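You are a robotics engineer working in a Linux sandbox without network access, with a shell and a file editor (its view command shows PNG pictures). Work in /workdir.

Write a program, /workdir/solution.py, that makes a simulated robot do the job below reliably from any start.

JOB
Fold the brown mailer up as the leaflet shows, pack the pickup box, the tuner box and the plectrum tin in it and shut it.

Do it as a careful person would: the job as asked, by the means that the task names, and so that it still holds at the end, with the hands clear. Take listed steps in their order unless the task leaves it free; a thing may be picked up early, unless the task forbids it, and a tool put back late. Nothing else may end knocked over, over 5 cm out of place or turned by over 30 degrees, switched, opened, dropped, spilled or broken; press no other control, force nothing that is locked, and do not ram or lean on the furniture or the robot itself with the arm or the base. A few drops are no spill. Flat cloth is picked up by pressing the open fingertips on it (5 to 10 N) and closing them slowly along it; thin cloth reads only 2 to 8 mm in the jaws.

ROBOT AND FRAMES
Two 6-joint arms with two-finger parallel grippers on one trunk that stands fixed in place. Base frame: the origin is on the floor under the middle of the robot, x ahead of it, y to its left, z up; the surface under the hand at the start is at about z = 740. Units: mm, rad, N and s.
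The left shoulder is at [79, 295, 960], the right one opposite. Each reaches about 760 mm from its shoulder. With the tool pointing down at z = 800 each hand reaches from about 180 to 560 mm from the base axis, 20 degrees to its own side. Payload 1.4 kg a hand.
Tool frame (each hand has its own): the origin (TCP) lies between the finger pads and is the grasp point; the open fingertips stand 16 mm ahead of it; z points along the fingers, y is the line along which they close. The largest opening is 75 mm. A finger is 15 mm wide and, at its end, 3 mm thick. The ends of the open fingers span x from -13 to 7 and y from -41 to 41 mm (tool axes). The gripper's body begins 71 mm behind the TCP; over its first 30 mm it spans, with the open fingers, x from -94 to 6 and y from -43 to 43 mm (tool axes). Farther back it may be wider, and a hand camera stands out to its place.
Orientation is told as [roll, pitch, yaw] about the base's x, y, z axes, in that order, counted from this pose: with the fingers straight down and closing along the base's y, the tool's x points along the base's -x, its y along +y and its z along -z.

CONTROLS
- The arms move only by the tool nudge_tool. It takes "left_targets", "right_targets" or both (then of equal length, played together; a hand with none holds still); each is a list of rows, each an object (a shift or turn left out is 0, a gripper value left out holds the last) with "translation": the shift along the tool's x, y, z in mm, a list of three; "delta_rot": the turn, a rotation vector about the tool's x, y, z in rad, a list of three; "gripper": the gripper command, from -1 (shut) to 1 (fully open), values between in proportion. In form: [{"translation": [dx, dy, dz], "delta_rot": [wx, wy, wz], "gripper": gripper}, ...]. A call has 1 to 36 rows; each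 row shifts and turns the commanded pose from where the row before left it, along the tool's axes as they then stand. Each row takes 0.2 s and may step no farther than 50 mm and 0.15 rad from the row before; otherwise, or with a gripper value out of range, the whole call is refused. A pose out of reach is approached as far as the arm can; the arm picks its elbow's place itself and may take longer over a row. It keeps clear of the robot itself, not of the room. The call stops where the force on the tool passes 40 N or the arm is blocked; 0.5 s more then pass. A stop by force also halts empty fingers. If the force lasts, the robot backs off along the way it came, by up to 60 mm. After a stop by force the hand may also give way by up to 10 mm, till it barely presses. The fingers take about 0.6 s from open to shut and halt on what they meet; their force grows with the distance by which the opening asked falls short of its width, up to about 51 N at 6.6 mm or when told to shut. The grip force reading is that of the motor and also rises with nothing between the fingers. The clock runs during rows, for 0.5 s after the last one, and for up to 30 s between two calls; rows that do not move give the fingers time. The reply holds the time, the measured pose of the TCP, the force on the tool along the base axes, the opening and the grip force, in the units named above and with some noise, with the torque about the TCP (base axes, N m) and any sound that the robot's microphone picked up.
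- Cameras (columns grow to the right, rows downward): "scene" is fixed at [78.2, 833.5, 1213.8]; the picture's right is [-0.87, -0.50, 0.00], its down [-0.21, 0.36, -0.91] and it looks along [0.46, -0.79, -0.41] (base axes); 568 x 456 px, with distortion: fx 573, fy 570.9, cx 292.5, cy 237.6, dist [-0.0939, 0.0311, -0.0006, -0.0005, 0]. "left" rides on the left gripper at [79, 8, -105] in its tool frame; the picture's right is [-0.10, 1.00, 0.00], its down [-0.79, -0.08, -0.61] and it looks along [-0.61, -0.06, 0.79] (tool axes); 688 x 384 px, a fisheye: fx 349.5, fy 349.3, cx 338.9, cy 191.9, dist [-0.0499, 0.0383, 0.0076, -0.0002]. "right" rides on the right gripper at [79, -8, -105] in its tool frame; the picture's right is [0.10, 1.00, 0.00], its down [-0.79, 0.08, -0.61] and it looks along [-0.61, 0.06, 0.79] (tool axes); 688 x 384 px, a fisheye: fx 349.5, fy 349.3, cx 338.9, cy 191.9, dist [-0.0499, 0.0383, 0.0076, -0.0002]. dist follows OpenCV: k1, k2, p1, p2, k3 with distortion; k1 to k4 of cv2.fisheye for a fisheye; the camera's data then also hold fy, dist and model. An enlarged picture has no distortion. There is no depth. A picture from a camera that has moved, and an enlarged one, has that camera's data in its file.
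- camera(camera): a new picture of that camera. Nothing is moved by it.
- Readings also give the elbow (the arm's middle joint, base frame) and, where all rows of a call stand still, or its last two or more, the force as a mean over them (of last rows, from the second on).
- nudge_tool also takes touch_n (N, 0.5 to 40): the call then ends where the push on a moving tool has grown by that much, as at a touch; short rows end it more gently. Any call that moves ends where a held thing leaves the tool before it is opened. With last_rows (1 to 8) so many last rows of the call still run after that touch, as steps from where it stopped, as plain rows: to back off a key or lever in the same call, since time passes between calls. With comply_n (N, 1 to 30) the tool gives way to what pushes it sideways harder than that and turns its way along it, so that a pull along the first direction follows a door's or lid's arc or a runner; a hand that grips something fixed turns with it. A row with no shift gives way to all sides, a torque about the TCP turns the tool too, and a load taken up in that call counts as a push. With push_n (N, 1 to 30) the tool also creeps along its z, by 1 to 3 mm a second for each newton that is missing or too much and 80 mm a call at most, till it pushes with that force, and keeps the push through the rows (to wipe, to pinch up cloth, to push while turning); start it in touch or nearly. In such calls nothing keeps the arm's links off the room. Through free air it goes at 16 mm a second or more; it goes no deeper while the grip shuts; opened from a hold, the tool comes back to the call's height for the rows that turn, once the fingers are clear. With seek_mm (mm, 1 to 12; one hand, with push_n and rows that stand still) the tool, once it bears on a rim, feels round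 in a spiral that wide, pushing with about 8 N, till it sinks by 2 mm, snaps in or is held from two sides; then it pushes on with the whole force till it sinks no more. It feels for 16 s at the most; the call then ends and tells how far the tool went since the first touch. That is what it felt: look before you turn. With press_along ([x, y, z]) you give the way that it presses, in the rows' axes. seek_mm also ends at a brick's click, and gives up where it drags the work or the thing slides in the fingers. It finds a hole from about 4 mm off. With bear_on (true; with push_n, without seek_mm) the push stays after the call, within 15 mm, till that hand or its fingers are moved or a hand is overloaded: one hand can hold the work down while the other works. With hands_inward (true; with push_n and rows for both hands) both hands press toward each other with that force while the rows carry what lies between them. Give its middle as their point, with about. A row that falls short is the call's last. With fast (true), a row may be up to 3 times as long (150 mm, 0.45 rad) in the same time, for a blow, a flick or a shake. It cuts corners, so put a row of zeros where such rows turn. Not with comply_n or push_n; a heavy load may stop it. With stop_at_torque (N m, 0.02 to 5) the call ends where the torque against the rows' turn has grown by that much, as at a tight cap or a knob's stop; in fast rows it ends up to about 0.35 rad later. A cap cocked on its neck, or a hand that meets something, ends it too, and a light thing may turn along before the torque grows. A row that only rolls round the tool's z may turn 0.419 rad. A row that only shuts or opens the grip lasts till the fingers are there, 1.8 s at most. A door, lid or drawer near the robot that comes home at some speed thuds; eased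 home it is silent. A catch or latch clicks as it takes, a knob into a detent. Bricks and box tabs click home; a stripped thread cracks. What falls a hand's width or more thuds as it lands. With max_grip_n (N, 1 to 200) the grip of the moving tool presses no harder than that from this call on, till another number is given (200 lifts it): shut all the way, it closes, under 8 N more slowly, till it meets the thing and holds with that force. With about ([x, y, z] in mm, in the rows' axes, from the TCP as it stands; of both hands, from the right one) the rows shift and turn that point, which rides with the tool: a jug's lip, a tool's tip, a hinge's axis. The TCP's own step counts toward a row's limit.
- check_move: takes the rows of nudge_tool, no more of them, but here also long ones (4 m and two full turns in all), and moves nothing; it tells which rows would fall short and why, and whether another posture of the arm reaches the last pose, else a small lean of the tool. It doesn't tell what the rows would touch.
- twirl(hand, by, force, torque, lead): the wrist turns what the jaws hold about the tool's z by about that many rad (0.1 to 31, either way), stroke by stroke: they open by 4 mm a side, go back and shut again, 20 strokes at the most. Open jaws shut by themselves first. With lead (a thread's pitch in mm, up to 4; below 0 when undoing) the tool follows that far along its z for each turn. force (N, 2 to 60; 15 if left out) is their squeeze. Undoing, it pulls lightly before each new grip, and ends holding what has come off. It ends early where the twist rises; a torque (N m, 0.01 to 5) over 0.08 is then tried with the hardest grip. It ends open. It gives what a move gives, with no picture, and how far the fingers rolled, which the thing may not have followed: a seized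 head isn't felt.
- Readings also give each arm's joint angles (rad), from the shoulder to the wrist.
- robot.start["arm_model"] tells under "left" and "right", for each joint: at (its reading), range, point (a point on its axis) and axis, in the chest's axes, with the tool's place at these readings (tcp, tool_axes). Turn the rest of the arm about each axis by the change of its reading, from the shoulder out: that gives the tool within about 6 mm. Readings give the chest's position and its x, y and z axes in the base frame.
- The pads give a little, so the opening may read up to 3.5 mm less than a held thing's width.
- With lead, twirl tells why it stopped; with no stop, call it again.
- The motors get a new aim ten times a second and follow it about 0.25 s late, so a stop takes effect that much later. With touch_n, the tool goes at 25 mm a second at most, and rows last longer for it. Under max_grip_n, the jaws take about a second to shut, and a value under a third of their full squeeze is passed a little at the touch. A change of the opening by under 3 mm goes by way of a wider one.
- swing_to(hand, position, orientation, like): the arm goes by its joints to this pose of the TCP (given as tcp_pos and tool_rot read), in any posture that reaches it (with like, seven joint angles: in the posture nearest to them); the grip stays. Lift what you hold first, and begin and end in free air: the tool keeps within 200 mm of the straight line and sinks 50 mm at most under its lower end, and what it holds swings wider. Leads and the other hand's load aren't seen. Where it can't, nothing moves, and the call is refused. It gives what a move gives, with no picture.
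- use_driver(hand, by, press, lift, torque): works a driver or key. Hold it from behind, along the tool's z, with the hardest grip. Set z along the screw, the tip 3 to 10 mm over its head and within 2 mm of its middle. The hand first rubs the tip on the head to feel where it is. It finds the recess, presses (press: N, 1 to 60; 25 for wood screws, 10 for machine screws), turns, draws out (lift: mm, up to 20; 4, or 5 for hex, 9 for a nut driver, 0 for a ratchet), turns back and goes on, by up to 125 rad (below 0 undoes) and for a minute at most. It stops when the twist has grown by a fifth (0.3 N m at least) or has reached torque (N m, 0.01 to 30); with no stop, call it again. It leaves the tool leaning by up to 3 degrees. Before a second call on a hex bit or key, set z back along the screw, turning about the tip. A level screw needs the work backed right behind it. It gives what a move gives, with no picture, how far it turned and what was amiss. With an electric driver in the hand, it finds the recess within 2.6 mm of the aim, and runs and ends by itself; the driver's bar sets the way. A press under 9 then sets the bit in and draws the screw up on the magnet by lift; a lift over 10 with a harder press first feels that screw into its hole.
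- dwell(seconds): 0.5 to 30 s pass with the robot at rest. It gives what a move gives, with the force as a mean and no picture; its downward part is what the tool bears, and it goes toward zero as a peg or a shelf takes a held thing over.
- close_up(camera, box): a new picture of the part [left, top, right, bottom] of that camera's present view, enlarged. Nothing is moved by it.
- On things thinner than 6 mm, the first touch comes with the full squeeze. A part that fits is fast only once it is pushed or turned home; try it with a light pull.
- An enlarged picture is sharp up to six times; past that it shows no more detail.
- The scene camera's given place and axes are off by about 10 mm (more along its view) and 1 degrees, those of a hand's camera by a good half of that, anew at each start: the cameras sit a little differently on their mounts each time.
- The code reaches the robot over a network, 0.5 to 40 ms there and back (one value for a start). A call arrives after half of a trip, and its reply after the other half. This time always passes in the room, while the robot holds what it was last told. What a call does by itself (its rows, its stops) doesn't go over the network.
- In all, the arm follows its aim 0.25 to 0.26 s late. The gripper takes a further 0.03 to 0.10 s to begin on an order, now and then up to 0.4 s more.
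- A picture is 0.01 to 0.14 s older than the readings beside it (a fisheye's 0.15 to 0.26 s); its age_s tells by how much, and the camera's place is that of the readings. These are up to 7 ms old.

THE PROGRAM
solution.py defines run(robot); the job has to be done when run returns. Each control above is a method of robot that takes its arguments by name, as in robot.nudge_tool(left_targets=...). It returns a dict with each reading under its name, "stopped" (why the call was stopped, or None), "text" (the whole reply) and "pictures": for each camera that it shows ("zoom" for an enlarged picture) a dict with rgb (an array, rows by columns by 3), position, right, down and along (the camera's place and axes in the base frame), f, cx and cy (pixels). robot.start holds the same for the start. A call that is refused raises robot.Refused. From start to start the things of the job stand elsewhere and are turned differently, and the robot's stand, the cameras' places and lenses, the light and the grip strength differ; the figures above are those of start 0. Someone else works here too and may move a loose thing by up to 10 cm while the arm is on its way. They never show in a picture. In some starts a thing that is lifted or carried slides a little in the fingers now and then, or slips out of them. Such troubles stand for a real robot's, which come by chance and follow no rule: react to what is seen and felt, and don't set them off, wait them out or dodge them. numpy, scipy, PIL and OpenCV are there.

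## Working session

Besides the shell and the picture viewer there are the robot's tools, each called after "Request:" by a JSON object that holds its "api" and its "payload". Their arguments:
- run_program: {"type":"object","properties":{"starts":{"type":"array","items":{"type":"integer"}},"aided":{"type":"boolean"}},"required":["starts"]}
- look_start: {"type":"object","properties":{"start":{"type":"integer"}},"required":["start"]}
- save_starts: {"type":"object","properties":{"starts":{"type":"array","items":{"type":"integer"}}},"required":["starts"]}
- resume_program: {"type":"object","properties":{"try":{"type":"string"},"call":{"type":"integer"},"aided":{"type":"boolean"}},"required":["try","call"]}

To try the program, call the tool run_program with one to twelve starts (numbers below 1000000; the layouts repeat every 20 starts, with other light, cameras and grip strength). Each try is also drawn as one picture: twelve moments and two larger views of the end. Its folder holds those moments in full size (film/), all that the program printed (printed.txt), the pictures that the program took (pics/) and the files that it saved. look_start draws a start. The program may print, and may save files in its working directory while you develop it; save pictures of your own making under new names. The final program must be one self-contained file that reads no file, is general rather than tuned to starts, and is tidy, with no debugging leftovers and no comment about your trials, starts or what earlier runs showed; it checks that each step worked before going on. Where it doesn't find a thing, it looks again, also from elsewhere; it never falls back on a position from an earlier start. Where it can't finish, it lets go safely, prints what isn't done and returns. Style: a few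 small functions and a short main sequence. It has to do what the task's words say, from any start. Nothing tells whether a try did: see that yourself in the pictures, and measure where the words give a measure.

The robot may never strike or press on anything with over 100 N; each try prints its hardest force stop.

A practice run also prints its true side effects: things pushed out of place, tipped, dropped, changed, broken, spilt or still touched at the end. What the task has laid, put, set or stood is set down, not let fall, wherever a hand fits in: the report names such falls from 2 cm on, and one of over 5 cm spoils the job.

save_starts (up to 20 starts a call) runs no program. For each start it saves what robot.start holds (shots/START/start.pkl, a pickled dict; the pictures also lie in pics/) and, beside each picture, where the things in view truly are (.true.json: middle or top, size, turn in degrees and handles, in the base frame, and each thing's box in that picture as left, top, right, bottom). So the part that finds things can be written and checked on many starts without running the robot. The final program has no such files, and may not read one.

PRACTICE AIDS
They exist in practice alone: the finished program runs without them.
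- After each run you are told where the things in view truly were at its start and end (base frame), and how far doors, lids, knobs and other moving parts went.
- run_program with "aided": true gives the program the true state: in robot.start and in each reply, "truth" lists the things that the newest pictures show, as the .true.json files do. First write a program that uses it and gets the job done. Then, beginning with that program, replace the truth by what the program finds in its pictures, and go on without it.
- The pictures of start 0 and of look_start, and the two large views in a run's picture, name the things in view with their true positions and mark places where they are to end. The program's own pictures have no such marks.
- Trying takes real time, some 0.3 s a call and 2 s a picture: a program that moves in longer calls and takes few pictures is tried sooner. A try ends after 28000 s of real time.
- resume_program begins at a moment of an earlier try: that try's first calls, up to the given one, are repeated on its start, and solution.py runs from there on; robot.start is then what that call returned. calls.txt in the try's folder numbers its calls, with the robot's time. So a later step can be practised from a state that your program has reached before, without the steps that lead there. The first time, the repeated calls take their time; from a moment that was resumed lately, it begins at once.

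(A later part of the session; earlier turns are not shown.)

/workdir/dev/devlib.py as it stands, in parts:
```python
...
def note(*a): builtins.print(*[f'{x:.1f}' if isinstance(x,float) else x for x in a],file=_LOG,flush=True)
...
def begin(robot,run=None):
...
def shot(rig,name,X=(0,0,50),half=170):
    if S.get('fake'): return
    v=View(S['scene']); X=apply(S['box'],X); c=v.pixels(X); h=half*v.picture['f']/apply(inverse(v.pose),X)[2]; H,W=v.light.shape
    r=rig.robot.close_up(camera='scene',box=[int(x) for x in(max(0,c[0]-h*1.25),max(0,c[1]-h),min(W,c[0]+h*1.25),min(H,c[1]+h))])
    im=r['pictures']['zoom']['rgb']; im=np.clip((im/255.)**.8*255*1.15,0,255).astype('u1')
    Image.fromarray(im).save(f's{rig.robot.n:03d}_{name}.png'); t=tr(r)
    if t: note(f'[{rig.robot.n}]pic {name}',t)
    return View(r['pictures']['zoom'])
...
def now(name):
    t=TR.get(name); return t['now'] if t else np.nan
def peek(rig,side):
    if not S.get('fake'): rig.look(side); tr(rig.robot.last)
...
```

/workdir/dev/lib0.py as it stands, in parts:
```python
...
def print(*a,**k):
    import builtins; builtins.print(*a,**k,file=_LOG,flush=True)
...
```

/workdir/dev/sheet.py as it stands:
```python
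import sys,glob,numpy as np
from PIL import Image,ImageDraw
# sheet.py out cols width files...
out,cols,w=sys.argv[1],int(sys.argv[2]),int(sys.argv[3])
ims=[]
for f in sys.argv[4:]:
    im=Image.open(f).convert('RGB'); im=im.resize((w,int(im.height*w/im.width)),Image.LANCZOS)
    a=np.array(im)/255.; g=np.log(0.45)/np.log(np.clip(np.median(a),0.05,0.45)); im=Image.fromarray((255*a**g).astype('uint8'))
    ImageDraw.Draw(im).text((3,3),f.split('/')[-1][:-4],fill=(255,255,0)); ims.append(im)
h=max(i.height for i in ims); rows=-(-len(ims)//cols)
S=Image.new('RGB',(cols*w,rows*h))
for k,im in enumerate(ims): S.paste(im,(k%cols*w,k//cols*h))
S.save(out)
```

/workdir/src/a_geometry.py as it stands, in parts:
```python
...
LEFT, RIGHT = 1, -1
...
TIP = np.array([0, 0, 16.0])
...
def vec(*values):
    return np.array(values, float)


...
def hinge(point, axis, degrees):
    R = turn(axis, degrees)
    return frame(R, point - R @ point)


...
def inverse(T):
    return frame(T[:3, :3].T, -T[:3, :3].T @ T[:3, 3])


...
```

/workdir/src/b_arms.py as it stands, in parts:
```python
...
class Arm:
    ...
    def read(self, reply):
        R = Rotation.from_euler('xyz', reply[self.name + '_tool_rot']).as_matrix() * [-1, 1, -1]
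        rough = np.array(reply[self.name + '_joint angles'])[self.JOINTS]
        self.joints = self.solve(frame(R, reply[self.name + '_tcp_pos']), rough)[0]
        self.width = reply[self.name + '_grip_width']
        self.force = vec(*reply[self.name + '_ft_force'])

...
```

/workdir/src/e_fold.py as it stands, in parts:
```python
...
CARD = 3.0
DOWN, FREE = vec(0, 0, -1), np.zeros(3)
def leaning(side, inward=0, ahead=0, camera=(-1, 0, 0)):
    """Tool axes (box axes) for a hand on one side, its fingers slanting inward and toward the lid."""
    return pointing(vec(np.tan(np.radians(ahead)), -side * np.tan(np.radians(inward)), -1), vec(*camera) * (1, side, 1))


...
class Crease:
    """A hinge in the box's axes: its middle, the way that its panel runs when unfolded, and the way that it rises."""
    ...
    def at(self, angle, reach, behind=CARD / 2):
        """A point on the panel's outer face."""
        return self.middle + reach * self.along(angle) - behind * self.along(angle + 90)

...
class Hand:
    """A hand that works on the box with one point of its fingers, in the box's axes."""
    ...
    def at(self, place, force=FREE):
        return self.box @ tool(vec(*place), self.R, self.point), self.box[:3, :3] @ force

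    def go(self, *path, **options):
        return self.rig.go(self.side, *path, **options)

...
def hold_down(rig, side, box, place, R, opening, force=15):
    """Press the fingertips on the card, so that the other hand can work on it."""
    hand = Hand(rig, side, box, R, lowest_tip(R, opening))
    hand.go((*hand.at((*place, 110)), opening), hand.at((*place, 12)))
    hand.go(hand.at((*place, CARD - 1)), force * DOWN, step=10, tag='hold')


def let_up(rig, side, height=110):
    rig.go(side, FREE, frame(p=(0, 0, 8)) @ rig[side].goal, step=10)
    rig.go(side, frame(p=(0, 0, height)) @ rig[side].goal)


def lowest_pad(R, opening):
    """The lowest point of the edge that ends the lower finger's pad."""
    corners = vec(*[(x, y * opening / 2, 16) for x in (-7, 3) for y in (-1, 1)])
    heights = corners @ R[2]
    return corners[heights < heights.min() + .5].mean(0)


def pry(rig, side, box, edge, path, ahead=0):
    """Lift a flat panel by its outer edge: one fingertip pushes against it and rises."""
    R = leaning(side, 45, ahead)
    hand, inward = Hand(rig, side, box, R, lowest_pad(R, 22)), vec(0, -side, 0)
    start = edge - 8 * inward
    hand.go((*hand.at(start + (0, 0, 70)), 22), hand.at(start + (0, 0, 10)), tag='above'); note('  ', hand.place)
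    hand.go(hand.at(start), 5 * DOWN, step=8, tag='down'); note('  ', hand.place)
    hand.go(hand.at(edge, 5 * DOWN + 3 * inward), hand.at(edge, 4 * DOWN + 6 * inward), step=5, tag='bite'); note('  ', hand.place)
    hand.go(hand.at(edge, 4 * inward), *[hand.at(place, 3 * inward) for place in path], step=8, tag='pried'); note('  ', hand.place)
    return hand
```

```bash
cd /workdir; cat dev/devlib.py dev/mk.sh dev/fake.py dev/last.sh; cat dev/e10.py dev/e12.py
```

```text
# ---------------------------------------------------------------- DEV
import pickle, builtins, os
from PIL import Image
np.set_printoptions(precision=1,suppress=True,linewidth=200)
_LOG=open('log.txt','w')
def note(*a): builtins.print(*[f'{x:.1f}' if isinstance(x,float) else x for x in a],file=_LOG,flush=True)
QUIET=[0]; TR={}; S={}; FAR=[]
def far(*a): FAR.append(a)
def short(k): return ''.join(w[0] for w in k.split())
def tr(r):
    T={t['name'].replace('brown mailer ',''):t for t in r.get('truth',[])}; TR.update(T)
    out=[]
    for k,t in T.items():
        if 'now' in t and abs(t['now']-S.get(('ang',k),0))>1.5: S['ang',k]=t['now']; out.append(f"{short(k)}={t['now']:.0f}")
        if k in('brown mailer','pickup box','tuner box','plectrum tin'):
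            s=f"{short(k)}@{t['centre'][0]:.0f},{t['centre'][1]:.0f},{t['centre'][2]:.0f},{t['yaw']+90:.0f},{t['tilt']}"
            if s!=S.get(('pos',k)): S['pos',k]=s; out.append(s)
    return ' '.join(out)
class Spy:
    def __init__(s,robot): s._r=robot; s.start=robot.start; s.Refused=robot.Refused; s.n=0
    def __getattr__(s,k):
        def f(**kw):
            r=s.last=getattr(s._r,k)(**kw); s.n+=1; return r
        return f
_move=Rig.move
def move(s,paths,tag='',**k):
    ok=_move(s,paths,**k); r=s.reply; f=lambda a:','.join(f'{x:.0f}' for x in a); B=S.get('box',np.eye(4))
    t=tr(r); snd=[l for l in r['text'].split('\n') if 'sound' in l or 'heard' in l]
    if tag or (t and not QUIET[0]) or not ok or snd:
        note(f'[{s.robot.n}]{tag}',*[f"{NAME[h][0]}:{f(apply(inverse(B)@s[h].pose,TIP))} e{f(B[:3,:3].T@(s[h].pose-s[h].goal)[:3,3])} F{f(B[:3,:3].T@s[h].force)} w{s[h].width:.0f}" for h in paths],*snd,t)
    if FAR: note('   FAR',len(FAR),*max(FAR,key=lambda a:a[2])); FAR.clear()
    if not ok: note('   STOP',r['stopped'],[l for l in r['text'].split('\n') if not l.startswith(('left_','right_','chest','time_s')) and 'joints allow' not in l])
    S['hist'][s.robot.n]=dict(arms={h:(a.errors,a.aim,a.opening,a.sent,a.push) for h,a in s.arms.items()},S={k:v for k,v in S.items() if k!='hist'},TR=dict(TR),t=r['time_s'])
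    pickle.dump(S['hist'],open('hist.pkl','wb'))
    return ok
Rig.move=move
def begin(robot,run=None):
    rig=Rig(Spy(robot)); S['hist']={}
    if run:
        H=pickle.load(open(f'/workdir/runs/{run}/hist.pkl','rb')); n=max(k for k in H if H[k]['t']<=robot.start['time_s']+.3); h=H[n]
        for sd,a in rig.arms.items(): v=h['arms'][sd]; a.errors,a.aim,a.opening,a.sent,a.push=v if len(v)>3 else (*v,v[1],np.zeros(3))
        S.update(h['S']); TR.update(h['TR']); rig.robot.n=n; S['hist']={k:v for k,v in H.items() if k<=n}; note('resumed',n)
    else:
        S['scene']=robot.start['pictures']['scene']; tr(robot.start)
        S['box']=calibrate(rig); t=TR.get('brown mailer')
        if t: S['W']=S['box']@inverse(on_table(*t['centre'][:2],t['yaw']+90))
        rig.go(LEFT,75,tag='calibrated')
    return rig
def truebox():
    t=TR['brown mailer']; S['box']=S['W']@on_table(*t['centre'][:2],t['yaw']+90); return S['box']
def shot(rig,name,X=(0,0,50),half=170):
    if S.get('fake'): return
    v=View(S['scene']); X=apply(S['box'],X); c=v.pixels(X); h=half*v.picture['f']/apply(inverse(v.pose),X)[2]; H,W=v.light.shape
    r=rig.robot.close_up(camera='scene',box=[int(x) for x in(max(0,c[0]-h*1.25),max(0,c[1]-h),min(W,c[0]+h*1.25),min(H,c[1]+h))])
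    im=r['pictures']['zoom']['rgb']; im=np.clip((im/255.)**.8*255*1.15,0,255).astype('u1')
    Image.fromarray(im).save(f's{rig.robot.n:03d}_{name}.png'); t=tr(r)
    if t: note(f'[{rig.robot.n}]pic {name}',t)
    return View(r['pictures']['zoom'])
def hand(rig,side,name):
    if S.get('fake'): return
    v=rig.look(side); Image.fromarray(v.picture['rgb']).save(f's{rig.robot.n:03d}_{name}.png'); t=tr(rig.robot.last)
    if t: note(f'[{rig.robot.n}]pic {name}',t)
    return v
def now(name):
    t=TR.get(name); return t['now'] if t else np.nan
def peek(rig,side):
    if not S.get('fake'): rig.look(side); tr(rig.robot.last)
def tipshot(rig,side,name,c=None,half=22):
    if S.get('fake'): return
    if c is None:
        v=rig.look(side); c=v.pixels(apply(rig[side].pose,S['tip']))
    r=rig.robot.close_up(camera=NAME[side],box=[int(x) for x in(c[0]-half*1.8,c[1]-half,c[0]+half*1.8,c[1]+half)]); tr(r)
    Image.fromarray(r['pictures']['zoom']['rgb']).save(f's{rig.robot.n:03d}_{name}.png'); return c
#!/bin/bash
cd /workdir; cat src/[a-y]_*.py dev/devlib.py dev/$1.py > solution.py; python3 -m py_compile solution.py
"""fake.py run call : dry run of solution.py with perfect arms from a resumed state"""
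import sys,pickle,os,numpy as np
run,call=sys.argv[1],int(sys.argv[2]); os.makedirs('/tmp/fk',exist_ok=True); os.chdir('/tmp/fk')
G={}; exec(compile(open('/workdir/solution.py').read(),'solution.py','exec'),G)
H=pickle.load(open(f'/workdir/runs/{run}/hist.pkl','rb')); h=H[call]
st=pickle.load(open(f"/workdir/shots/{int(run.split('start')[1])%20}/start.pkl",'rb'))
class Fake:
    Refused=ValueError
    def __init__(s):
        s.arms={sd:G['Arm'](sd,st) for sd in(1,-1)}; s.t=h['t']
        for sd,a in s.arms.items(): v=h['arms'][sd]; a.joints=v[3] if len(v)>3 else v[1]; a.width=v[2]
        s.start={**st,**s.reply()}
    def reply(s):
        r={'stopped':None,'text':'','time_s':s.t}
        for a in s.arms.values():
            T=a.chain(a.joints)[0]; n=a.name; q=np.zeros(7); q[a.JOINTS]=a.joints
            r.update({n+'_tcp_pos':T[:3,3],n+'_tool_rot':G['Rotation'].from_matrix(T[:3,:3]*[-1,1,-1]).as_euler('xyz'),n+'_joint angles':q,n+'_grip_width':a.width,n+'_ft_force':[0,0,0],n+'_grasp_force':0})
        return r
    def dwell(s,seconds): return s.reply()
    def nudge_tool(s,**k):
        for a in s.arms.values():
            for row in k.get(a.name+'_targets',[]):
                t,w=np.array(row['translation']),np.array(row.get('delta_rot',[0,0,0]))
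                assert np.linalg.norm(t)<=50 and np.linalg.norm(w)<=.15,row
                a.joints=a.solve(a.chain(a.joints)[0]@G['offset'](np.r_[t,w]),a.joints)[0]
                if 'gripper' in row: a.width=(row['gripper']+1)*37.5
        s.t+=1; return s.reply()
G['S']['fake']=1
try: G['run'](Fake())
finally:
    L=open('log.txt').read().split('\n')
    for i,l in enumerate(L):
        if 'FAR' in l: print(L[i-1][:50],l)
    print('dry run done',L[-2][:30])
#!/bin/bash
# last.sh cols width glob [n-th last]
cd /workdir; d=$(ls -d runs/*|sort -V|tail -${4:-1}|head -1); echo $d; cat $d/log.txt 2>/dev/null| cut -c1-200|tail -${TAIL:-200}; python3 dev/sheet.py /tmp/g.png $1 $2 $(ls -v $d/$3)
def run(robot):
    rig=begin(robot,'014_start4'); B=S['box']; s=RIGHT
    hold_down(rig,-s,B,(-30,-s*45),leaning(-s,25,0,(0,1,0)),20)
    shot(rig,'hold',(100,0,20),230)
    path=[vec(175,s*135.5,12),vec(173,s*135,30),vec(169,s*133,55),vec(165,s*132,70)]
    h=pry(rig,s,B,vec(175,s*135.5,0),path)
    shot(rig,'pried',(150,s*60,40),130)
    h.go(h.at(path[-1]),h.at(path[-1]+(0,s*25,-10)),tag='let')
    shot(rig,'let',(150,s*60,40),130)
    h=Hand(rig,s,B,leaning(s,45,0),(4,0,16)); c=Crease((51.5,0,1.5),(1,0,0))
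    h.go((*h.at((165,s*150,30)),0),h.at((165,s*148,4)),h.at((165,s*122,6)),step=15,tag='under')
    shot(rig,'under',(150,s*60,40),130)
    for a,r,v,t in ((12,110,112,.5),(25,100,95,1),(38,85,78,1.5),(52,68,68,2),(70,58,65,2),(90,55,65,2.5),(110,55,65,3),(125,55,65,3),(140,55,65,4),(145,55,65,6)):
        h.go(h.at(c.at(a,r)+(0,s*v,0),c.force(a,t)),step=12,tag=f'a{a}'); note('  ',h.place)
        if a in(38,70,110,145): shot(rig,'fold',(60,0,90),170)
    h.go(h.at(c.at(135,55)+(0,s*65,0)),*[h.at(c.at(a,55)+(0,s*65,0)) for a in (110,85,60)],h.at(c.at(60,55)+(0,s*160,40)),step=20,tag='off')
    shot(rig,'off',(60,0,90),170)
def trial(rig,s,B,u,name,tilt,push,op=24,step=6,root=85,L=47,top=35):
    R = leaning(s, tilt, 0); hand, inward = Hand(rig, s, B, R, lowest_pad(R, op)), vec(0, -s, 0)
    c=Crease((u,s*root,1.5),(0,s,0)); edge=vec(u,s*(root+L),0); start = edge - 6 * inward
    hand.go((*hand.at(start + (0, 0, 70)), op), hand.at(start + (0, 0, 10))); peek(rig,s); QUIET[0]=1
    hand.go(hand.at(start), 5 * DOWN, step=8); p0=hand.place
    hand.go(hand.at(edge,5*DOWN+4*inward),hand.at(edge,4*DOWN+(push+1)*inward),step=5); p1=hand.place
    hand.go(*[hand.at(c.at(a,L,0),push*inward) for a in np.linspace(0,top,4)],step=step); a=now(name); p2=hand.place
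    hand.go(FREE,hand.at(c.at(top,L,0)+(0,s*30,0)),hand.at(c.at(top,L,0)+(0,s*30,90))); QUIET[0]=0
    note('TRIAL',name,'tilt',tilt,'push',push,p0,p1,p2,'top',a,'rest',now(name))
def run(robot):
    rig=begin(robot,'014_start4'); B=S['box']
    for s,(a,b,c) in ((RIGHT,((52,8),(60,8),(45,5))),(LEFT,((45,8),(52,8),(60,5)))):
        hold_down(rig,-s,B,(150,-s*50),leaning(-s,25,10,(0,1,0)),20,22)
        trial(rig,s,B,177,NAME[s]+' lid wing',*a,root=77.1,L=58.4)
        let_up(rig,-s,50)
        hold_down(rig,-s,B,(0,-s*45),leaning(-s,25,0,(0,1,0)),20,22)
        trial(rig,s,B,80,NAME[s]+' back ear',*b)
        trial(rig,s,B,-66,NAME[s]+' front ear',*c)
        let_up(rig,-s); rig.move({h:[parked(h)] for h in NAME})
```

View /workdir/start0/pics/000_scene.png

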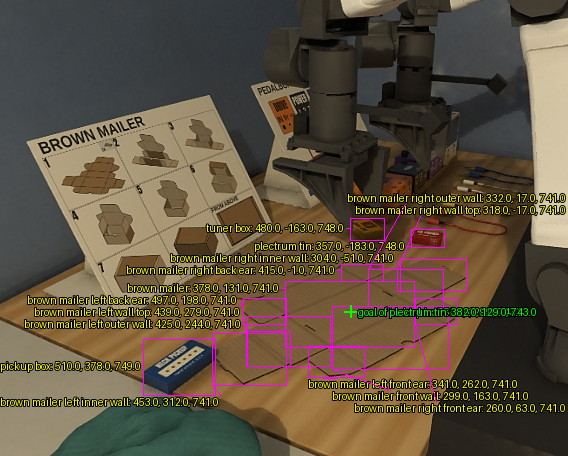

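```bash
cd /workdir
python3 - <<'EOF'
import json
t=json.load(open('/workdir/shots/4/pics/000_scene.true.json'))
print(type(t))
for x in (t if isinstance(t,list) else t.get('things',t)):
    print(json.dumps(x)[:330])
EOF
ls shots/4/pics; cat dev/e8.py; cat dev/lay.py | head -40
```

```text
<class 'dict'>
{"name": "brown mailer", "centre": [350.0, 23.0, 741.0], "size": [176.0, 103.0, 3.0], "yaw": -88.0, "tilt": 0, "foot_top_z": [740.0, 743.0], "box": [177, 291, 292, 349]}
{"name": "pickup box", "centre": [485.0, 279.0, 749.0], "size": [90.0, 44.0, 18.0], "yaw": 94.0, "tilt": 0, "foot_top_z": [740.0, 758.0], "box": [232, 243, 274, 266]}
{"name": "brown mailer inside", "top": [354.0, 23.0, 743.0], "size": [132.0, 76.0], "yaw": -88.0}
{"name": "tuner box", "centre": [460.0, -209.0, 748.0], "size": [64.0, 46.0, 17.0], "yaw": -97.0, "tilt": 0, "foot_top_z": [740.0, 757.0], "box": [361, 346, 424, 390]}
{"name": "plectrum tin", "centre": [578.0, -170.0, 748.0], "size": [59.0, 39.0, 16.0], "yaw": 2.0, "tilt": 0, "foot_top_z": [740.0, 756.0], "box": [424, 322, 476, 351]}
{"name": "brown mailer right inner wall", "centre": [355.0, -173.0, 741.0], "handles": [[356.0, -199.0, 741.0]], "moves": "turns", "axis": [-1.0, -0.03, 0.0], "pivot": [354.0, -140.0, 741.0], "now": -0.0, "shut_open": [90.0, 0.0], "box": [244, 356, 346, 402]}
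{"name": "brown mailer right wall top", "centre": [354.0, -137.0, 741.0], "moves": "turns", "axis": [-1.0, -0.03, 0.0], "pivot": [354.0, -133.0, 741.0], "now": -0.0, "shut_open": [90.0, 0.0], "box": [241, 354, 318, 375]}
{"name": "brown mailer right outer wall", "centre": [353.0, -99.0, 741.0], "moves": "turns", "axis": [-1.0, -0.03, 0.0], "pivot": [352.0, -65.0, 741.0], "now": -0.0, "shut_open": [90.0, 0.0], "box": [218, 333, 319, 373]}
{"name": "red plug", "centre": [383.0, -325.0, 747.0], "size": [14.0, 14.0, 66.0], "yaw": -90.0, "tilt": 90, "foot_top_z": [740.0, 754.0], "box": [362, 428, 425, 454]}
{"name": "brown mailer right front ear", "centre": [269.0, -87.0, 741.0], "handles": [[273.0, -103.0, 741.0]], "moves": "turns", "axis": [-1.0, -0.03, 0.0], "pivot": [266.0, -64.0, 741.0], "now": -0.0, "shut_open": [90.0, 0.0], "box": [165, 346, 227, 373]}
{"name": "brown mailer right back ear", "centre": [437.0, -82.0, 741.0], "handles": [[434.0, -99.0, 741.0]], "moves": "turns", "axis": [-1.0, -0.03, 0.0], "pivot": [438.0, -59.0, 741.0], "now": 0.0, "shut_open": [90.0, 0.0], "box": [293, 324, 342, 347]}
{"name": "brown mailer left front ear", "centre": [263.0, 128.0, 741.0], "handles": [[266.0, 145.0, 741.0]], "moves": "turns", "axis": [1.0, 0.03, 0.0], "pivot": [261.0, 106.0, 741.0], "now": -0.0, "shut_open": [90.0, 0.0], "box": [131, 292, 175, 309]}
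{"name": "red patch lead", "centre": [284.0, -355.0, 743.0], "corners": [[236.0, -335.0, 742.0], [237.0, -381.0, 742.0], [352.0, -385.0, 747.0], [352.0, -325.0, 747.0]], "top_z": 748.0, "box": [271, 446, 366, 481]}
{"name": "brown mailer front wall", "centre": [265.0, 21.0, 741.0], "moves": "turns", "axis": [-0.03, 1.0, 0.0], "pivot": [298.0, 22.0, 741.0], "now": 0.0, "shut_open": [90.0, 0.0], "box": [132, 301, 217, 359]}
{"name": "red plug", "centre": [383.0, -385.0, 747.0], "size": [14.0, 14.0, 66.0], "yaw": -90.0, "tilt": 90, "foot_top_z": [740.0, 754.0], "box": [411, 464, 469, 480]}
{"name": "brown mailer left outer wall", "centre": [346.0, 146.0, 741.0], "moves": "turns", "axis": [1.0, 0.03, 0.0], "pivot": [347.0, 111.0, 741.0], "now": -0.0, "shut_open": [90.0, 0.0], "box": [165, 278, 241, 302]}
000_left.json
000_left.png
000_left.true.json
000_right.json
000_right.png
000_right.true.json
000_scene.json
000_scene.png
000_scene.true.json
def run(robot):
    rig=begin(robot,'014_start4'); B=S['box']; s=RIGHT
    hold_down(rig,-s,B,(30,-s*45),leaning(-s,25,0,(0,1,0)),20)
    R=leaning(s,10,30,(0,1,0)); h=Hand(rig,s,B,R,lowest_pad(R,22)); c=Crease((-51.5,s*60,1.5),(-1,0,0))
    h.go((*h.at(c.at(0,78)+(0,0,70)),22),h.at(c.at(0,76)+(0,0,10)),tag='above')
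    shot(rig,'above',(-100,s*60,20),90)
    for w in (5,2,-1,-4,-7): h.go(h.at(c.at(0,76)+(0,0,w)),tag=f'w{w}'); note('  ',h.place)
    h.go(h.at(c.at(0,76)+(0,0,1),3*DOWN),h.at(c.at(0,68)+(0,0,1),3*DOWN+c.force(0,0,1.5)),h.at(c.at(0,68)+(0,0,1),3*DOWN+c.force(0,0,6)),step=5,tag='bite'); note('  ',h.place)
    shot(rig,'bite',(-115,s*60,10),40)
    for a,r,t,i in ((0,68,0,6),(3,67.5,1,6),(8,67.5,1.5,6),(15,67.5,1.5,6),(25,67,1.5,5),(40,64,1.5,3),(60,58,2,1),(80,56,2,0),(100,56,2.5,0),(120,56,2.5,0),(140,56,3,0),(145,56,5,0)):
        h.go(h.at(c.at(a,r),c.force(a,t,i)),step=10,tag=f'a{a}'); note('  ',h.place)
        if a in(15,60,145): shot(rig,'fold',(-70,s*40,30),90)
    h.go(h.at(c.at(135,56)),h.at(c.at(100,60)),h.at(c.at(80,60)),h.at(c.at(80,60)+(0,0,50)),step=20,tag='off')
    shot(rig,'off',(0,0,30),170)
import sys,pickle,json; sys.path.insert(0,'dev')
from vis import *
from PIL import Image
ims=[]; LAY={}
for i in range(20):
    T={}; L=[]
    for cam in ['scene','left','right']:
        th=json.load(open(f'shots/{i}/pics/000_{cam}.true.json'))['things']; T.update({t['name']:t for t in th}); L+=th
    t=T['brown mailer']; c=np.array(t['centre'][:2]); yaw=(t['yaw']+90+180)%360-180; B=rz(yaw)[:2,:2]; LAY[i]=(c,yaw,T)
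    im=np.full((300,380,3),255,'u1'); f=lambda X:np.int32(np.c_[190-np.array(X)[:,1]*.36,300-np.array(X)[:,0]*.36])
    H=np.array(HALF); H=np.vstack([H,H[::-1]*[1,-1]]); cv2.fillPoly(im,[f(H@B.T+c)],(200,170,130))
    for t in L:
        if 'mailer' in t['name'] and 'leaflet' not in t['name']: continue
        col={'pickup box':(0,0,255),'tuner box':(230,200,0),'plectrum tin':(255,0,0)}.get(t['name'],(90,90,90))
        if 'corners' in t: P=np.array(t['corners'])[:,:2]
        elif 'size' in t and 'centre' in t:
            sz=t['size'][:2] if t.get('tilt',0)<60 else t['size'][1:][::-1]
            P=np.array([[1,1],[1,-1],[-1,-1],[-1,1]])*sz/2@rz(t['yaw'])[:2,:2].T+t['centre'][:2]
        else: continue
        cv2.polylines(im,[f(P)],True,col,2 if col[0]!=90 else 1)
    for x in range(100,801,100): cv2.line(im,tuple(f([[x,520]])[0].tolist()),tuple(f([[x,500]])[0].tolist()),(0,0,0))
    for y in (300,-300): cv2.circle(im,tuple(f([[60,y]])[0].tolist()),int(560*.36),(0,200,0)); cv2.circle(im,tuple(f([[60,y]])[0].tolist()),5,(0,0,0))
    cv2.putText(im,f'{i}: {c[0]:.0f},{c[1]:.0f} {yaw:.0f}',(120,290),0,.5,(0,0,0)); ims.append(im)
pickle.dump(LAY,open('dev/lay.pkl','wb'))
print(sorted({n for i in LAY for n in LAY[i][2] if 'brown mailer ' not in n}))
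Image.fromarray(np.vstack([np.hstack(ims[k:k+5]) for k in range(0,20,5)])).save('/tmp/g.png')
```

```bash
cd /workdir; python3 dev/lay.py
```

```text
['brown mailer', 'pickup box', 'plectrum tin', 'red patch lead', 'red plug', 'tuner box', 'white plug', 'yellow plug', 'yellow power lead']
```

View /tmp/g.png

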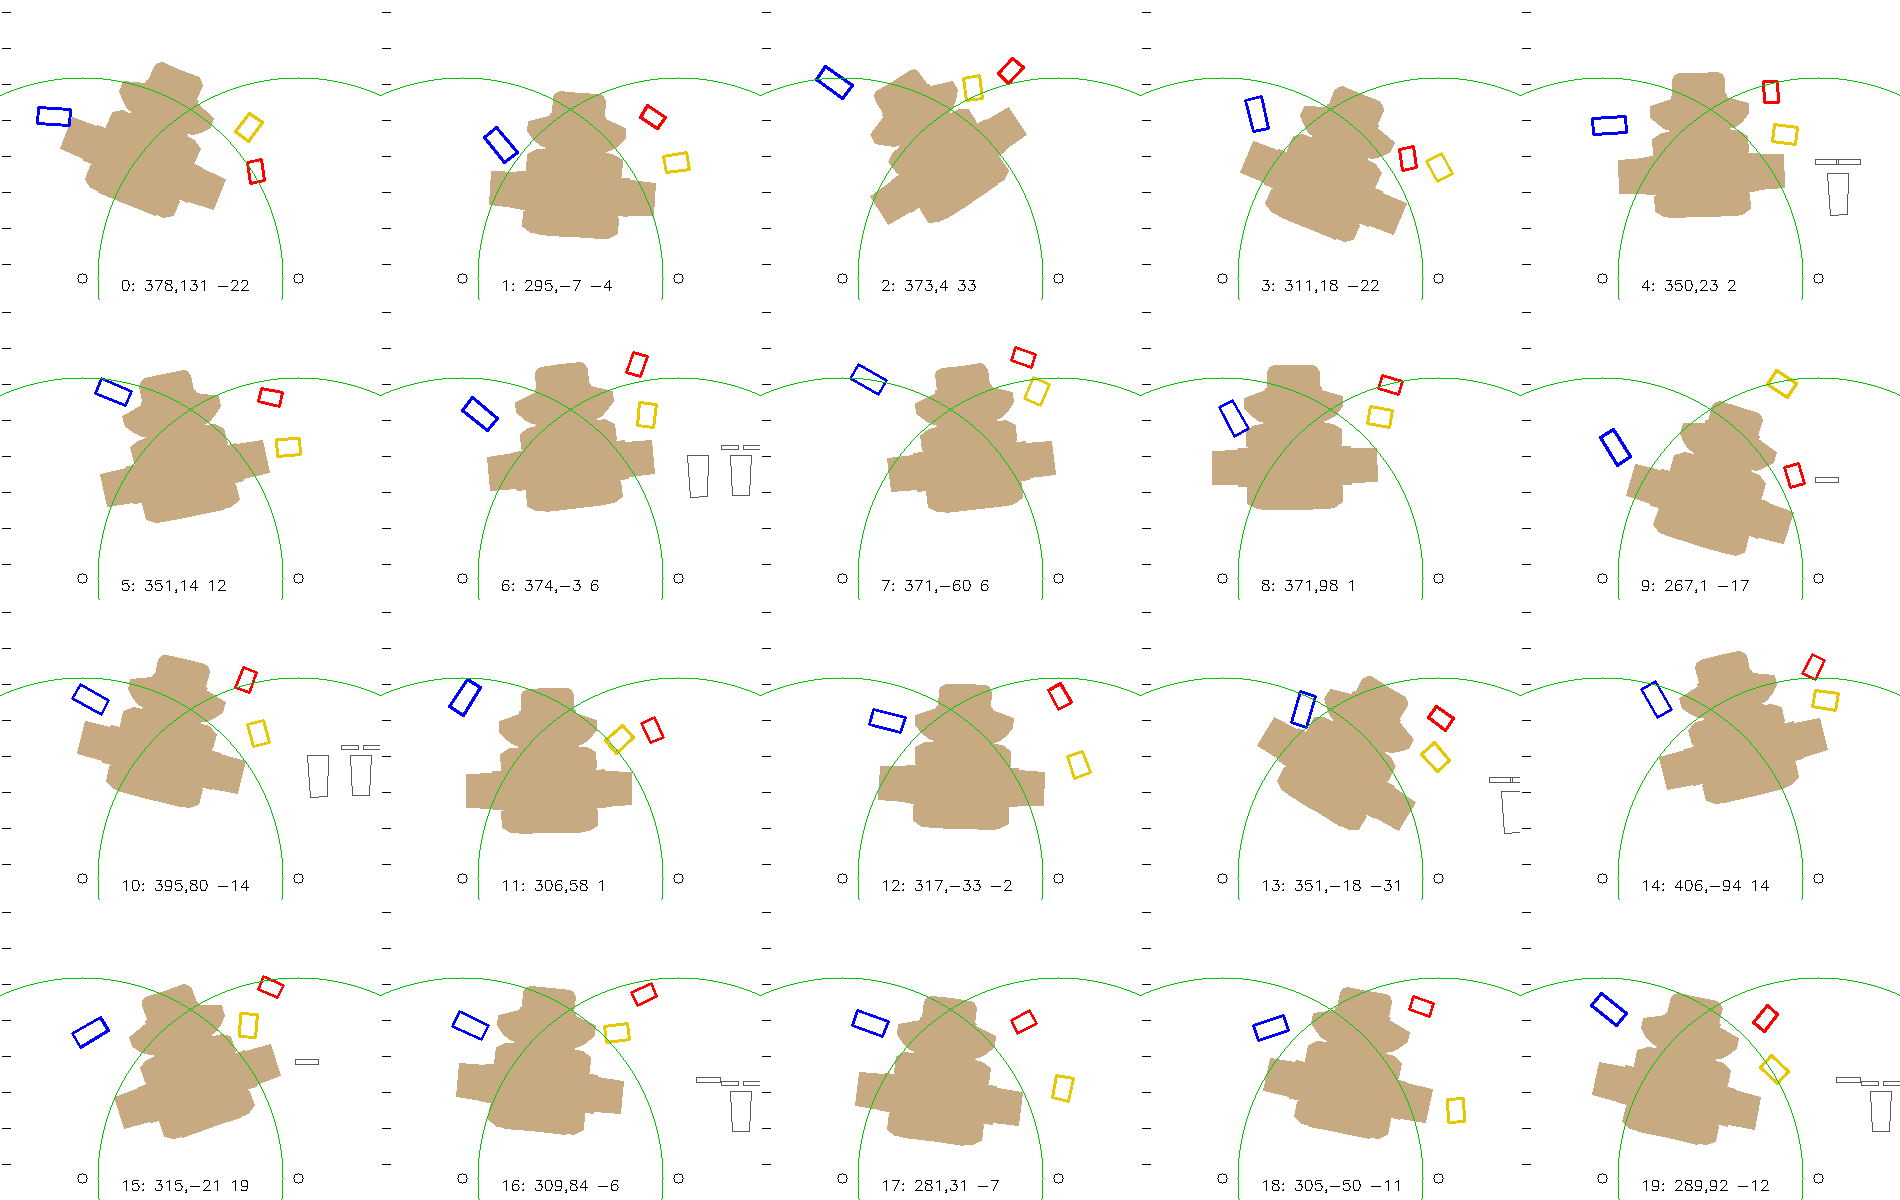

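```bash
cd /workdir; python3 - <<'EOF'
s=open('src/e_fold.py').read()
i=s.index('def pry(')
s=s[:i]+'''def pry(rig, side, box, u, root, length):
    """Lift a flat panel by its outer edge: one fingertip pushes against it and rises. The panel ends in the jaws."""
    R, inward = leaning(side, 45), vec(0, -side, 0)
    hand, crease = Hand(rig, side, box, R, lowest_pad(R, 24)), Crease((u, side * root, CARD / 2), -inward)
    edge = vec(u, side * (root + length), 0)
    start = edge - 6 * inward
    hand.go((*hand.at(start + (0, 0, 70)), 24), hand.at(start + (0, 0, 10)))
    peek(rig, side)
    hand.go(hand.at(start), 5 * DOWN, step=8)
    hand.go(hand.at(edge, 5 * DOWN + 4 * inward), hand.at(edge, 4 * DOWN + 9 * inward), step=5)
    hand.go(*[hand.at(crease.at(angle, length, 0), 8 * inward) for angle in (0, 12, 24, 35)], step=6, tag='pried'); note('  ', hand.place)
    hand.go(hand.at(crease.at(45, length - 24)), step=6, tag='in'); note('  ', hand.place)
    return hand, crease


def pinch(rig, side, box, u, root, length):
    """Pry a flat panel up and take hold of it."""
    hand, crease = pry(rig, side, box, u, root, length)
    hand.point = TIP
    hand.go((*hand.at(crease.at(45, length - 24, 0)), 0), step=3, rest=2, tag='pinch')


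def carry(rig, side, moves, **options):
    """Take the hand through moves of the room, each counted from where the hand is now."""
    start = rig[side].goal
    return rig.go(side, *[move @ start for move in moves], **options)
'''
open('src/e_fold.py','w').write(s)
EOF
cat > dev/e13.py <<'EOF'
def swing(B,u,a): return B@hinge(vec(u,0,1.5),(0,-1,0),a)@inverse(B)
def run(robot):
    rig=begin(robot,'014_start4'); B=S['box']; s=RIGHT; RH=leaning(-s,25,0,(0,1,0))
    hold_down(rig,-s,B,(150,-s*50),leaning(-s,25,10,(0,1,0)),20,22)
    pinch(rig,s,B,177,77.1,58.4)
    shot(rig,'pinch',(150,s*90,30),80)
    let_up(rig,-s,50)
    hold_down(rig,-s,B,(-72,-s*40),RH,20,18)
    carry(rig,s,[swing(B,-51.5,a) for a in (10,20,30,38)],step=20,tag='tilt')
    shot(rig,'tilt',(60,0,80),200)
    carry(rig,s,[swing(B,-51.5,-a) for a in (10,22)],step=20,tag='back')
    let_up(rig,-s,50)
    carry(rig,s,[swing(B,-51.5,-a) for a in (8,16)],step=20,tag='flat')
    shot(rig,'flat',(60,0,80),200)
    hold_down(rig,-s,B,(-25,-s*45),RH,20,18)
    carry(rig,s,[swing(B,51.5,a) for a in (10,20,30,40,50)],step=20,tag='lift')
    shot(rig,'lift',(60,0,80),200)
EOF
dev/mk.sh e13; python3 dev/fake.py 014_start4 36
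```

```text
dry run done [56]lift r:114,-101,113 e-0,-0
```

Request:
{"api": "resume_program", "payload": {"try": "014_start4", "call": 36, "aided": true}}

```text
start 4: the program ran to its end; ended at 106 s after 25 calls; force stops 0; side effects: parts mailer is still touched; picture: runs/028_start4/film.png
truly, at the start (base frame, mm): brown mailer middle [350.0, 23.0, 741.0], turned -88.0 degrees; pickup box middle [485.0, 279.0, 749.0], turned 94.0 degrees; brown mailer inside top [354.0, 23.0, 743.0], turned -88.0 degrees; tuner box middle [460.0, -209.0, 748.0], turned -97.0 degrees; plectrum tin middle [578.0, -170.0, 748.0], turned 2.0 degrees; brown mailer right inner wall middle [355.0, -173.0, 741.0], turned to -0.0 degrees (shut 90.0, open 0.0); brown mailer right wall top middle [354.0, -137.0, 741.0], turned to -0.0 degrees (shut 90.0, open 0.0); brown mailer right outer wall middle [353.0, -99.0, 741.0], turned to -0.0 degrees (shut 90.0, open 0.0); red plug middle [383.0, -325.0, 747.0], turned -90.0 degrees; brown mailer right front ear middle [269.0, -87.0, 741.0], turned to -0.0 degrees (shut 90.0, open 0.0); brown mailer right back ear middle [437.0, -82.0, 741.0], turned to 0.0 degrees (shut 90.0, open 0.0); brown mailer left front ear middle [263.0, 128.0, 741.0], turned to -0.0 degrees (shut 90.0, open 0.0); red patch lead middle [284.0, -355.0, 743.0]; brown mailer front wall middle [265.0, 21.0, 741.0], turned to 0.0 degrees (shut 90.0, open 0.0); red plug middle [383.0, -385.0, 747.0], turned -90.0 degrees; brown mailer left outer wall middle [346.0, 146.0, 741.0], turned to -0.0 degrees (shut 90.0, open 0.0)
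truly, at the end (base frame, mm): brown mailer middle [350.0, 23.0, 741.0], turned -88.0 degrees; pickup box middle [485.0, 279.0, 749.0], turned 94.0 degrees; brown mailer inside top [354.0, 23.0, 743.0], turned -88.0 degrees; tuner box middle [460.0, -209.0, 748.0], turned -97.0 degrees; plectrum tin middle [578.0, -170.0, 748.0], turned 2.0 degrees; brown mailer left outer wall middle [346.0, 146.0, 741.0], turned to 0.0 degrees (shut 90.0, open 0.0); brown mailer front wall middle [265.0, 21.0, 741.0], turned to 0.0 degrees (shut 90.0, open 0.0); brown mailer left front ear middle [263.0, 128.0, 742.0], turned to 0.0 degrees (shut 90.0, open 0.0); brown mailer left wall top middle [345.0, 183.0, 742.0], turned to -0.0 degrees (shut 90.0, open 0.0); brown mailer right back ear middle [437.0, -82.0, 742.0], turned to 0.1 degrees (shut 90.0, open 0.0); brown mailer back wall middle [435.0, 26.0, 742.0], turned to -0.0 degrees (shut 90.0, open 0.0); brown mailer left back ear middle [431.0, 133.0, 742.0], turned to 0.2 degrees (shut 90.0, open 0.0); brown mailer right lid wing middle [522.0, -72.0, 751.0], turned to 22.5 degrees (shut 90.0, open 0.0); brown mailer left inner wall middle [344.0, 219.0, 742.0], turned to -0.0 degrees (shut 90.0, open 0.0); brown mailer right outer wall middle [353.0, -99.0, 742.0], turned to 0.0 degrees (shut 90.0, open 0.0); brown mailer right wall top middle [354.0, -137.0, 742.0], turned to -0.0 degrees (shut 90.0, open 0.0)
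truly, parts that move: brown mailer right inner wall turns from 90 (shut) to 0 (open) degrees: -0 at the start, -0 to -0 on the way, -0 at the end; brown mailer right wall top turns from 90 (shut) to 0 (open) degrees: -0 at the start, -0 to -0 on the way, -0 at the end; brown mailer right outer wall turns from 90 (shut) to 0 (open) degrees: -0 at the start, -0 to -0 on the way, 0 at the end; brown mailer right front ear turns from 90 (shut) to 0 (open) degrees: -0 at the start, -0 to -0 on the way, 0 at the end; brown mailer right back ear turns from 90 (shut) to 0 (open) degrees: 0 at the start, 0 to 0.1 on the way, 0.1 at the end; brown mailer left front ear turns from 90 (shut) to 0 (open) degrees: -0 at the start, -0 to -0 on the way, 0 at the end; brown mailer front wall turns from 90 (shut) to 0 (open) degrees: 0 at the start, 0 to 0 on the way, 0 at the end; brown mailer left outer wall turns from 90 (shut) to 0 (open) degrees: -0 at the start, -0 to -0 on the way, 0 at the end
```

```bash
cd /workdir; dev/last.sh 2 560 's[0-9]*.png'
```

```text
runs/028_start4
resumed 36
[38]hold l:157,54,3 e-4,6,-2 F0,1,23 w20 bm@350,23,742,2,0
[43]pried r:176,-103,56 e2,13,12 F3,-5,2 w24 rlw=47
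   [ 178.6 -111.3   46.8]
[44]in r:177,-109,47 e2,-15,14 F-6,-5,4 w24 rlw=39
   [ 178.6 -118.    38.6]
[45]pinch r:176,-105,25 e-0,-3,-0 F-1,0,-0 w0 rlw=23
[50]hold l:-71,40,5 e1,3,2 F-1,0,20 w20 
[51]tilt r:115,-101,161 e2,1,-1 F3,1,-0 w0 
[53]back r:162,-99,91 e0,3,3 F-6,-1,2 w0 
[56]flat r:178,-100,29 e1,2,3 F-6,-1,1 w0 
[59]hold l:-23,47,5 e2,5,2 F-1,1,21 w20 bm@350,23,741,2,0
[60]lift r:115,-102,112 e1,-1,-1 F2,2,-2 w0 
```

View /tmp/g.png

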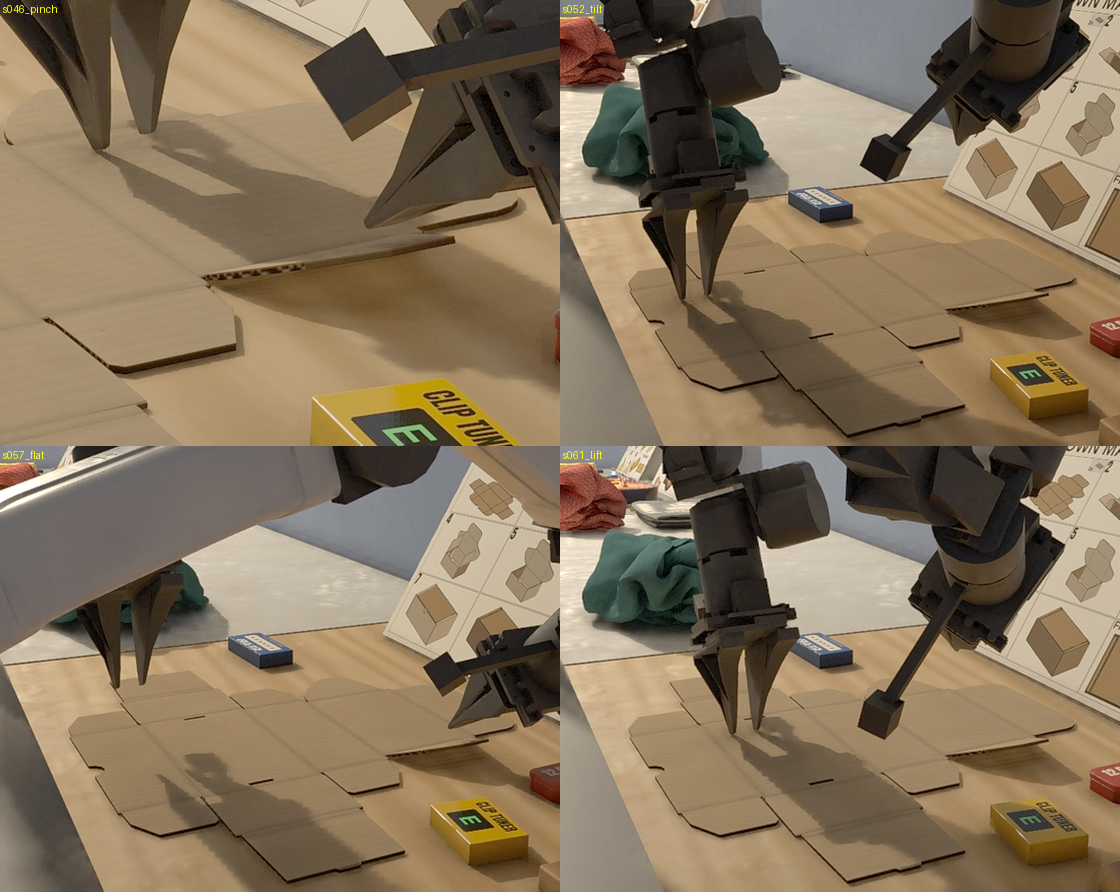

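```bash
cd /workdir; python3 - <<'EOF'
s=open('src/e_fold.py').read()
s=s.replace("""    hand.go(hand.at(crease.at(45, length - 24)), step=6, tag='in'); note('  ', hand.place)
    return hand, crease""","""    hand.go(FREE, hand.at(crease.at(35, length, 0) - 25 * inward), hand.at(start + (0, 0, 6)), step=15, tag='let')
    hand.go(hand.at(edge + 18 * inward + (0, 0, 6)), step=8, tag='under'); note('  ', hand.place)
    return hand, crease""").replace("The panel ends in the jaws.","That finger ends under it.")
s=s.replace("""    hand.point = TIP
    hand.go((*hand.at(crease.at(45, length - 24, 0)), 0)""","""    hand.go(hand.at(crease.at(45, length - 20)), step=8, tag='in'); note('  ', hand.place)
    hand.point = TIP
    hand.go((*hand.at(crease.at(45, length - 20, 0)), 0)""")
open('src/e_fold.py','w').write(s)
EOF
dev/mk.sh e13; python3 dev/fake.py 014_start4 36
```

```text
dry run done [58]lift r:111,-104,115 e-0,-0
```

Request:
{"api": "resume_program", "payload": {"try": "014_start4", "call": 36, "aided": true}}

```text
start 4: the program ran to its end; ended at 108 s after 27 calls; force stops 0; side effects: parts mailer is still touched; parts mailer right dust is still touched; picture: runs/029_start4/film.png
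truly, at the start (base frame, mm): brown mailer middle [350.0, 23.0, 741.0], turned -88.0 degrees; pickup box middle [485.0, 279.0, 749.0], turned 94.0 degrees; brown mailer inside top [354.0, 23.0, 743.0], turned -88.0 degrees; tuner box middle [460.0, -209.0, 748.0], turned -97.0 degrees; plectrum tin middle [578.0, -170.0, 748.0], turned 2.0 degrees; brown mailer right inner wall middle [355.0, -173.0, 741.0], turned to -0.0 degrees (shut 90.0, open 0.0); brown mailer right wall top middle [354.0, -137.0, 741.0], turned to -0.0 degrees (shut 90.0, open 0.0); brown mailer right outer wall middle [353.0, -99.0, 741.0], turned to -0.0 degrees (shut 90.0, open 0.0); red plug middle [383.0, -325.0, 747.0], turned -90.0 degrees; brown mailer right front ear middle [269.0, -87.0, 741.0], turned to -0.0 degrees (shut 90.0, open 0.0); brown mailer right back ear middle [437.0, -82.0, 741.0], turned to 0.0 degrees (shut 90.0, open 0.0); brown mailer left front ear middle [263.0, 128.0, 741.0], turned to -0.0 degrees (shut 90.0, open 0.0); red patch lead middle [284.0, -355.0, 743.0]; brown mailer front wall middle [265.0, 21.0, 741.0], turned to 0.0 degrees (shut 90.0, open 0.0); red plug middle [383.0, -385.0, 747.0], turned -90.0 degrees; brown mailer left outer wall middle [346.0, 146.0, 741.0], turned to -0.0 degrees (shut 90.0, open 0.0)
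truly, at the end (base frame, mm): brown mailer middle [349.0, 23.0, 741.0], turned -90.0 degrees; pickup box middle [485.0, 279.0, 749.0], turned 94.0 degrees; brown mailer inside top [353.0, 23.0, 743.0], turned -90.0 degrees; tuner box middle [460.0, -209.0, 748.0], turned -97.0 degrees; plectrum tin middle [578.0, -170.0, 748.0], turned 2.0 degrees; brown mailer right lid wing middle [470.0, -70.0, 837.0], turned to 45.1 degrees (shut 90.0, open 0.0); brown mailer front wall middle [265.0, 23.0, 749.0], turned to 13.4 degrees (shut 90.0, open 0.0); brown mailer left outer wall middle [349.0, 146.0, 742.0], turned to 0.7 degrees (shut 90.0, open 0.0); brown mailer left front ear middle [266.0, 130.0, 749.0], turned to 1.0 degrees (shut 90.0, open 0.0); brown mailer right back ear middle [425.0, -84.0, 764.0], turned to 0.1 degrees (shut 90.0, open 0.0); brown mailer back wall middle [426.0, 24.0, 765.0], turned to 43.7 degrees (shut 90.0, open 0.0); brown mailer left wall top middle [348.0, 183.0, 742.0], turned to 0.0 degrees (shut 90.0, open 0.0); brown mailer left back ear middle [423.0, 132.0, 764.0], turned to 1.3 degrees (shut 90.0, open 0.0); brown mailer lid middle [483.0, 24.0, 826.0], turned to 4.8 degrees (shut 90.0, open 0.0); brown mailer tuck flap middle [536.0, 25.0, 886.0], turned to 0.1 degrees (shut 90.0, open 0.0); brown mailer left inner wall middle [348.0, 220.0, 743.0], turned to -0.0 degrees (shut 90.0, open 0.0)
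truly, parts that move: brown mailer right inner wall turns from 90 (shut) to 0 (open) degrees: -0 at the start, -0 to -0 on the way, -0 at the end; brown mailer right wall top turns from 90 (shut) to 0 (open) degrees: -0 at the start, -0 to -0 on the way, -0 at the end; brown mailer right outer wall turns from 90 (shut) to 0 (open) degrees: -0 at the start, -0 to 0.4 on the way, 0.4 at the end; brown mailer right front ear turns from 90 (shut) to 0 (open) degrees: -0 at the start, -0 to -0 on the way, 0 at the end; brown mailer right back ear turns from 90 (shut) to 0 (open) degrees: 0 at the start, 0 to 0.1 on the way, 0.1 at the end; brown mailer left front ear turns from 90 (shut) to 0 (open) degrees: -0 at the start, -0 to 1 on the way, 1 at the end; brown mailer front wall turns from 90 (shut) to 0 (open) degrees: 0 at the start, 0 to 33.5 on the way, 13.4 at the end; brown mailer left outer wall turns from 90 (shut) to 0 (open) degrees: -0 at the start, -0 to 3.4 on the way, 0.7 at the end
```

```bash
cd /workdir; dev/last.sh 2 500 's[0-9]*.png'
```

```text
runs/029_start4
resumed 36
[38]hold l:157,55,3 e-4,7,-2 F1,1,23 w20 bm@350,23,742,2,0
[43]pried r:177,-107,51 e2,9,7 F0,-7,3 w24 bm@350,24,742,2,0 rlw=41
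   [ 178.9 -115.3   42. ]
[44]let r:175,-134,17 e-0,-1,3 F-5,-1,1 w24 rlw=16
[45]under r:175,-112,18 e0,-3,3 F-1,-2,1 w24 rlw=18
   [ 177.3 -120.4    9.1]
[46]in r:174,-102,28 e-1,-5,-8 F2,-1,-1 w24 rlw=32
   [ 175.9 -110.8   19.7]
[47]pinch r:176,-105,30 e-1,-0,2 F0,1,-0 w2 bm@350,23,742,2,0 rlw=45
[51] l:-72,36,13 e-0,-1,0 F1,0,1 w20 bm@350,24,742,2,0
[52]hold l:-71,38,5 e1,1,2 F-1,1,21 w20 
[53]tilt r:112,-105,158 e1,-0,-5 F3,1,-3 w2 bm@341,23,770,1,34 fw=34 low=3 l=-2 bw=6
[55]back r:159,-105,89 e-2,-0,-1 F-5,-1,-1 w2 bm@348,23,754,2,15 fw=15 bw=2
[56] l:-75,38,11 e-3,1,-1 F-0,-1,-0 w20 bm@348,23,756,1,13 low=1 l=1
[58]flat r:178,-103,33 e1,1,4 F-6,0,1 w2 bm@351,25,743,2,1 bw=-0
[59]pic flat bm@352,25,743,2,1
[61]hold l:-26,45,5 e-1,3,2 F0,1,20 w20 bm@352,25,741,2,0 l=-1 bw=2
[62]lift r:112,-106,109 e1,-2,-6 F4,2,-3 w2 bm@349,23,741,0,0 bw=44 l=5
```

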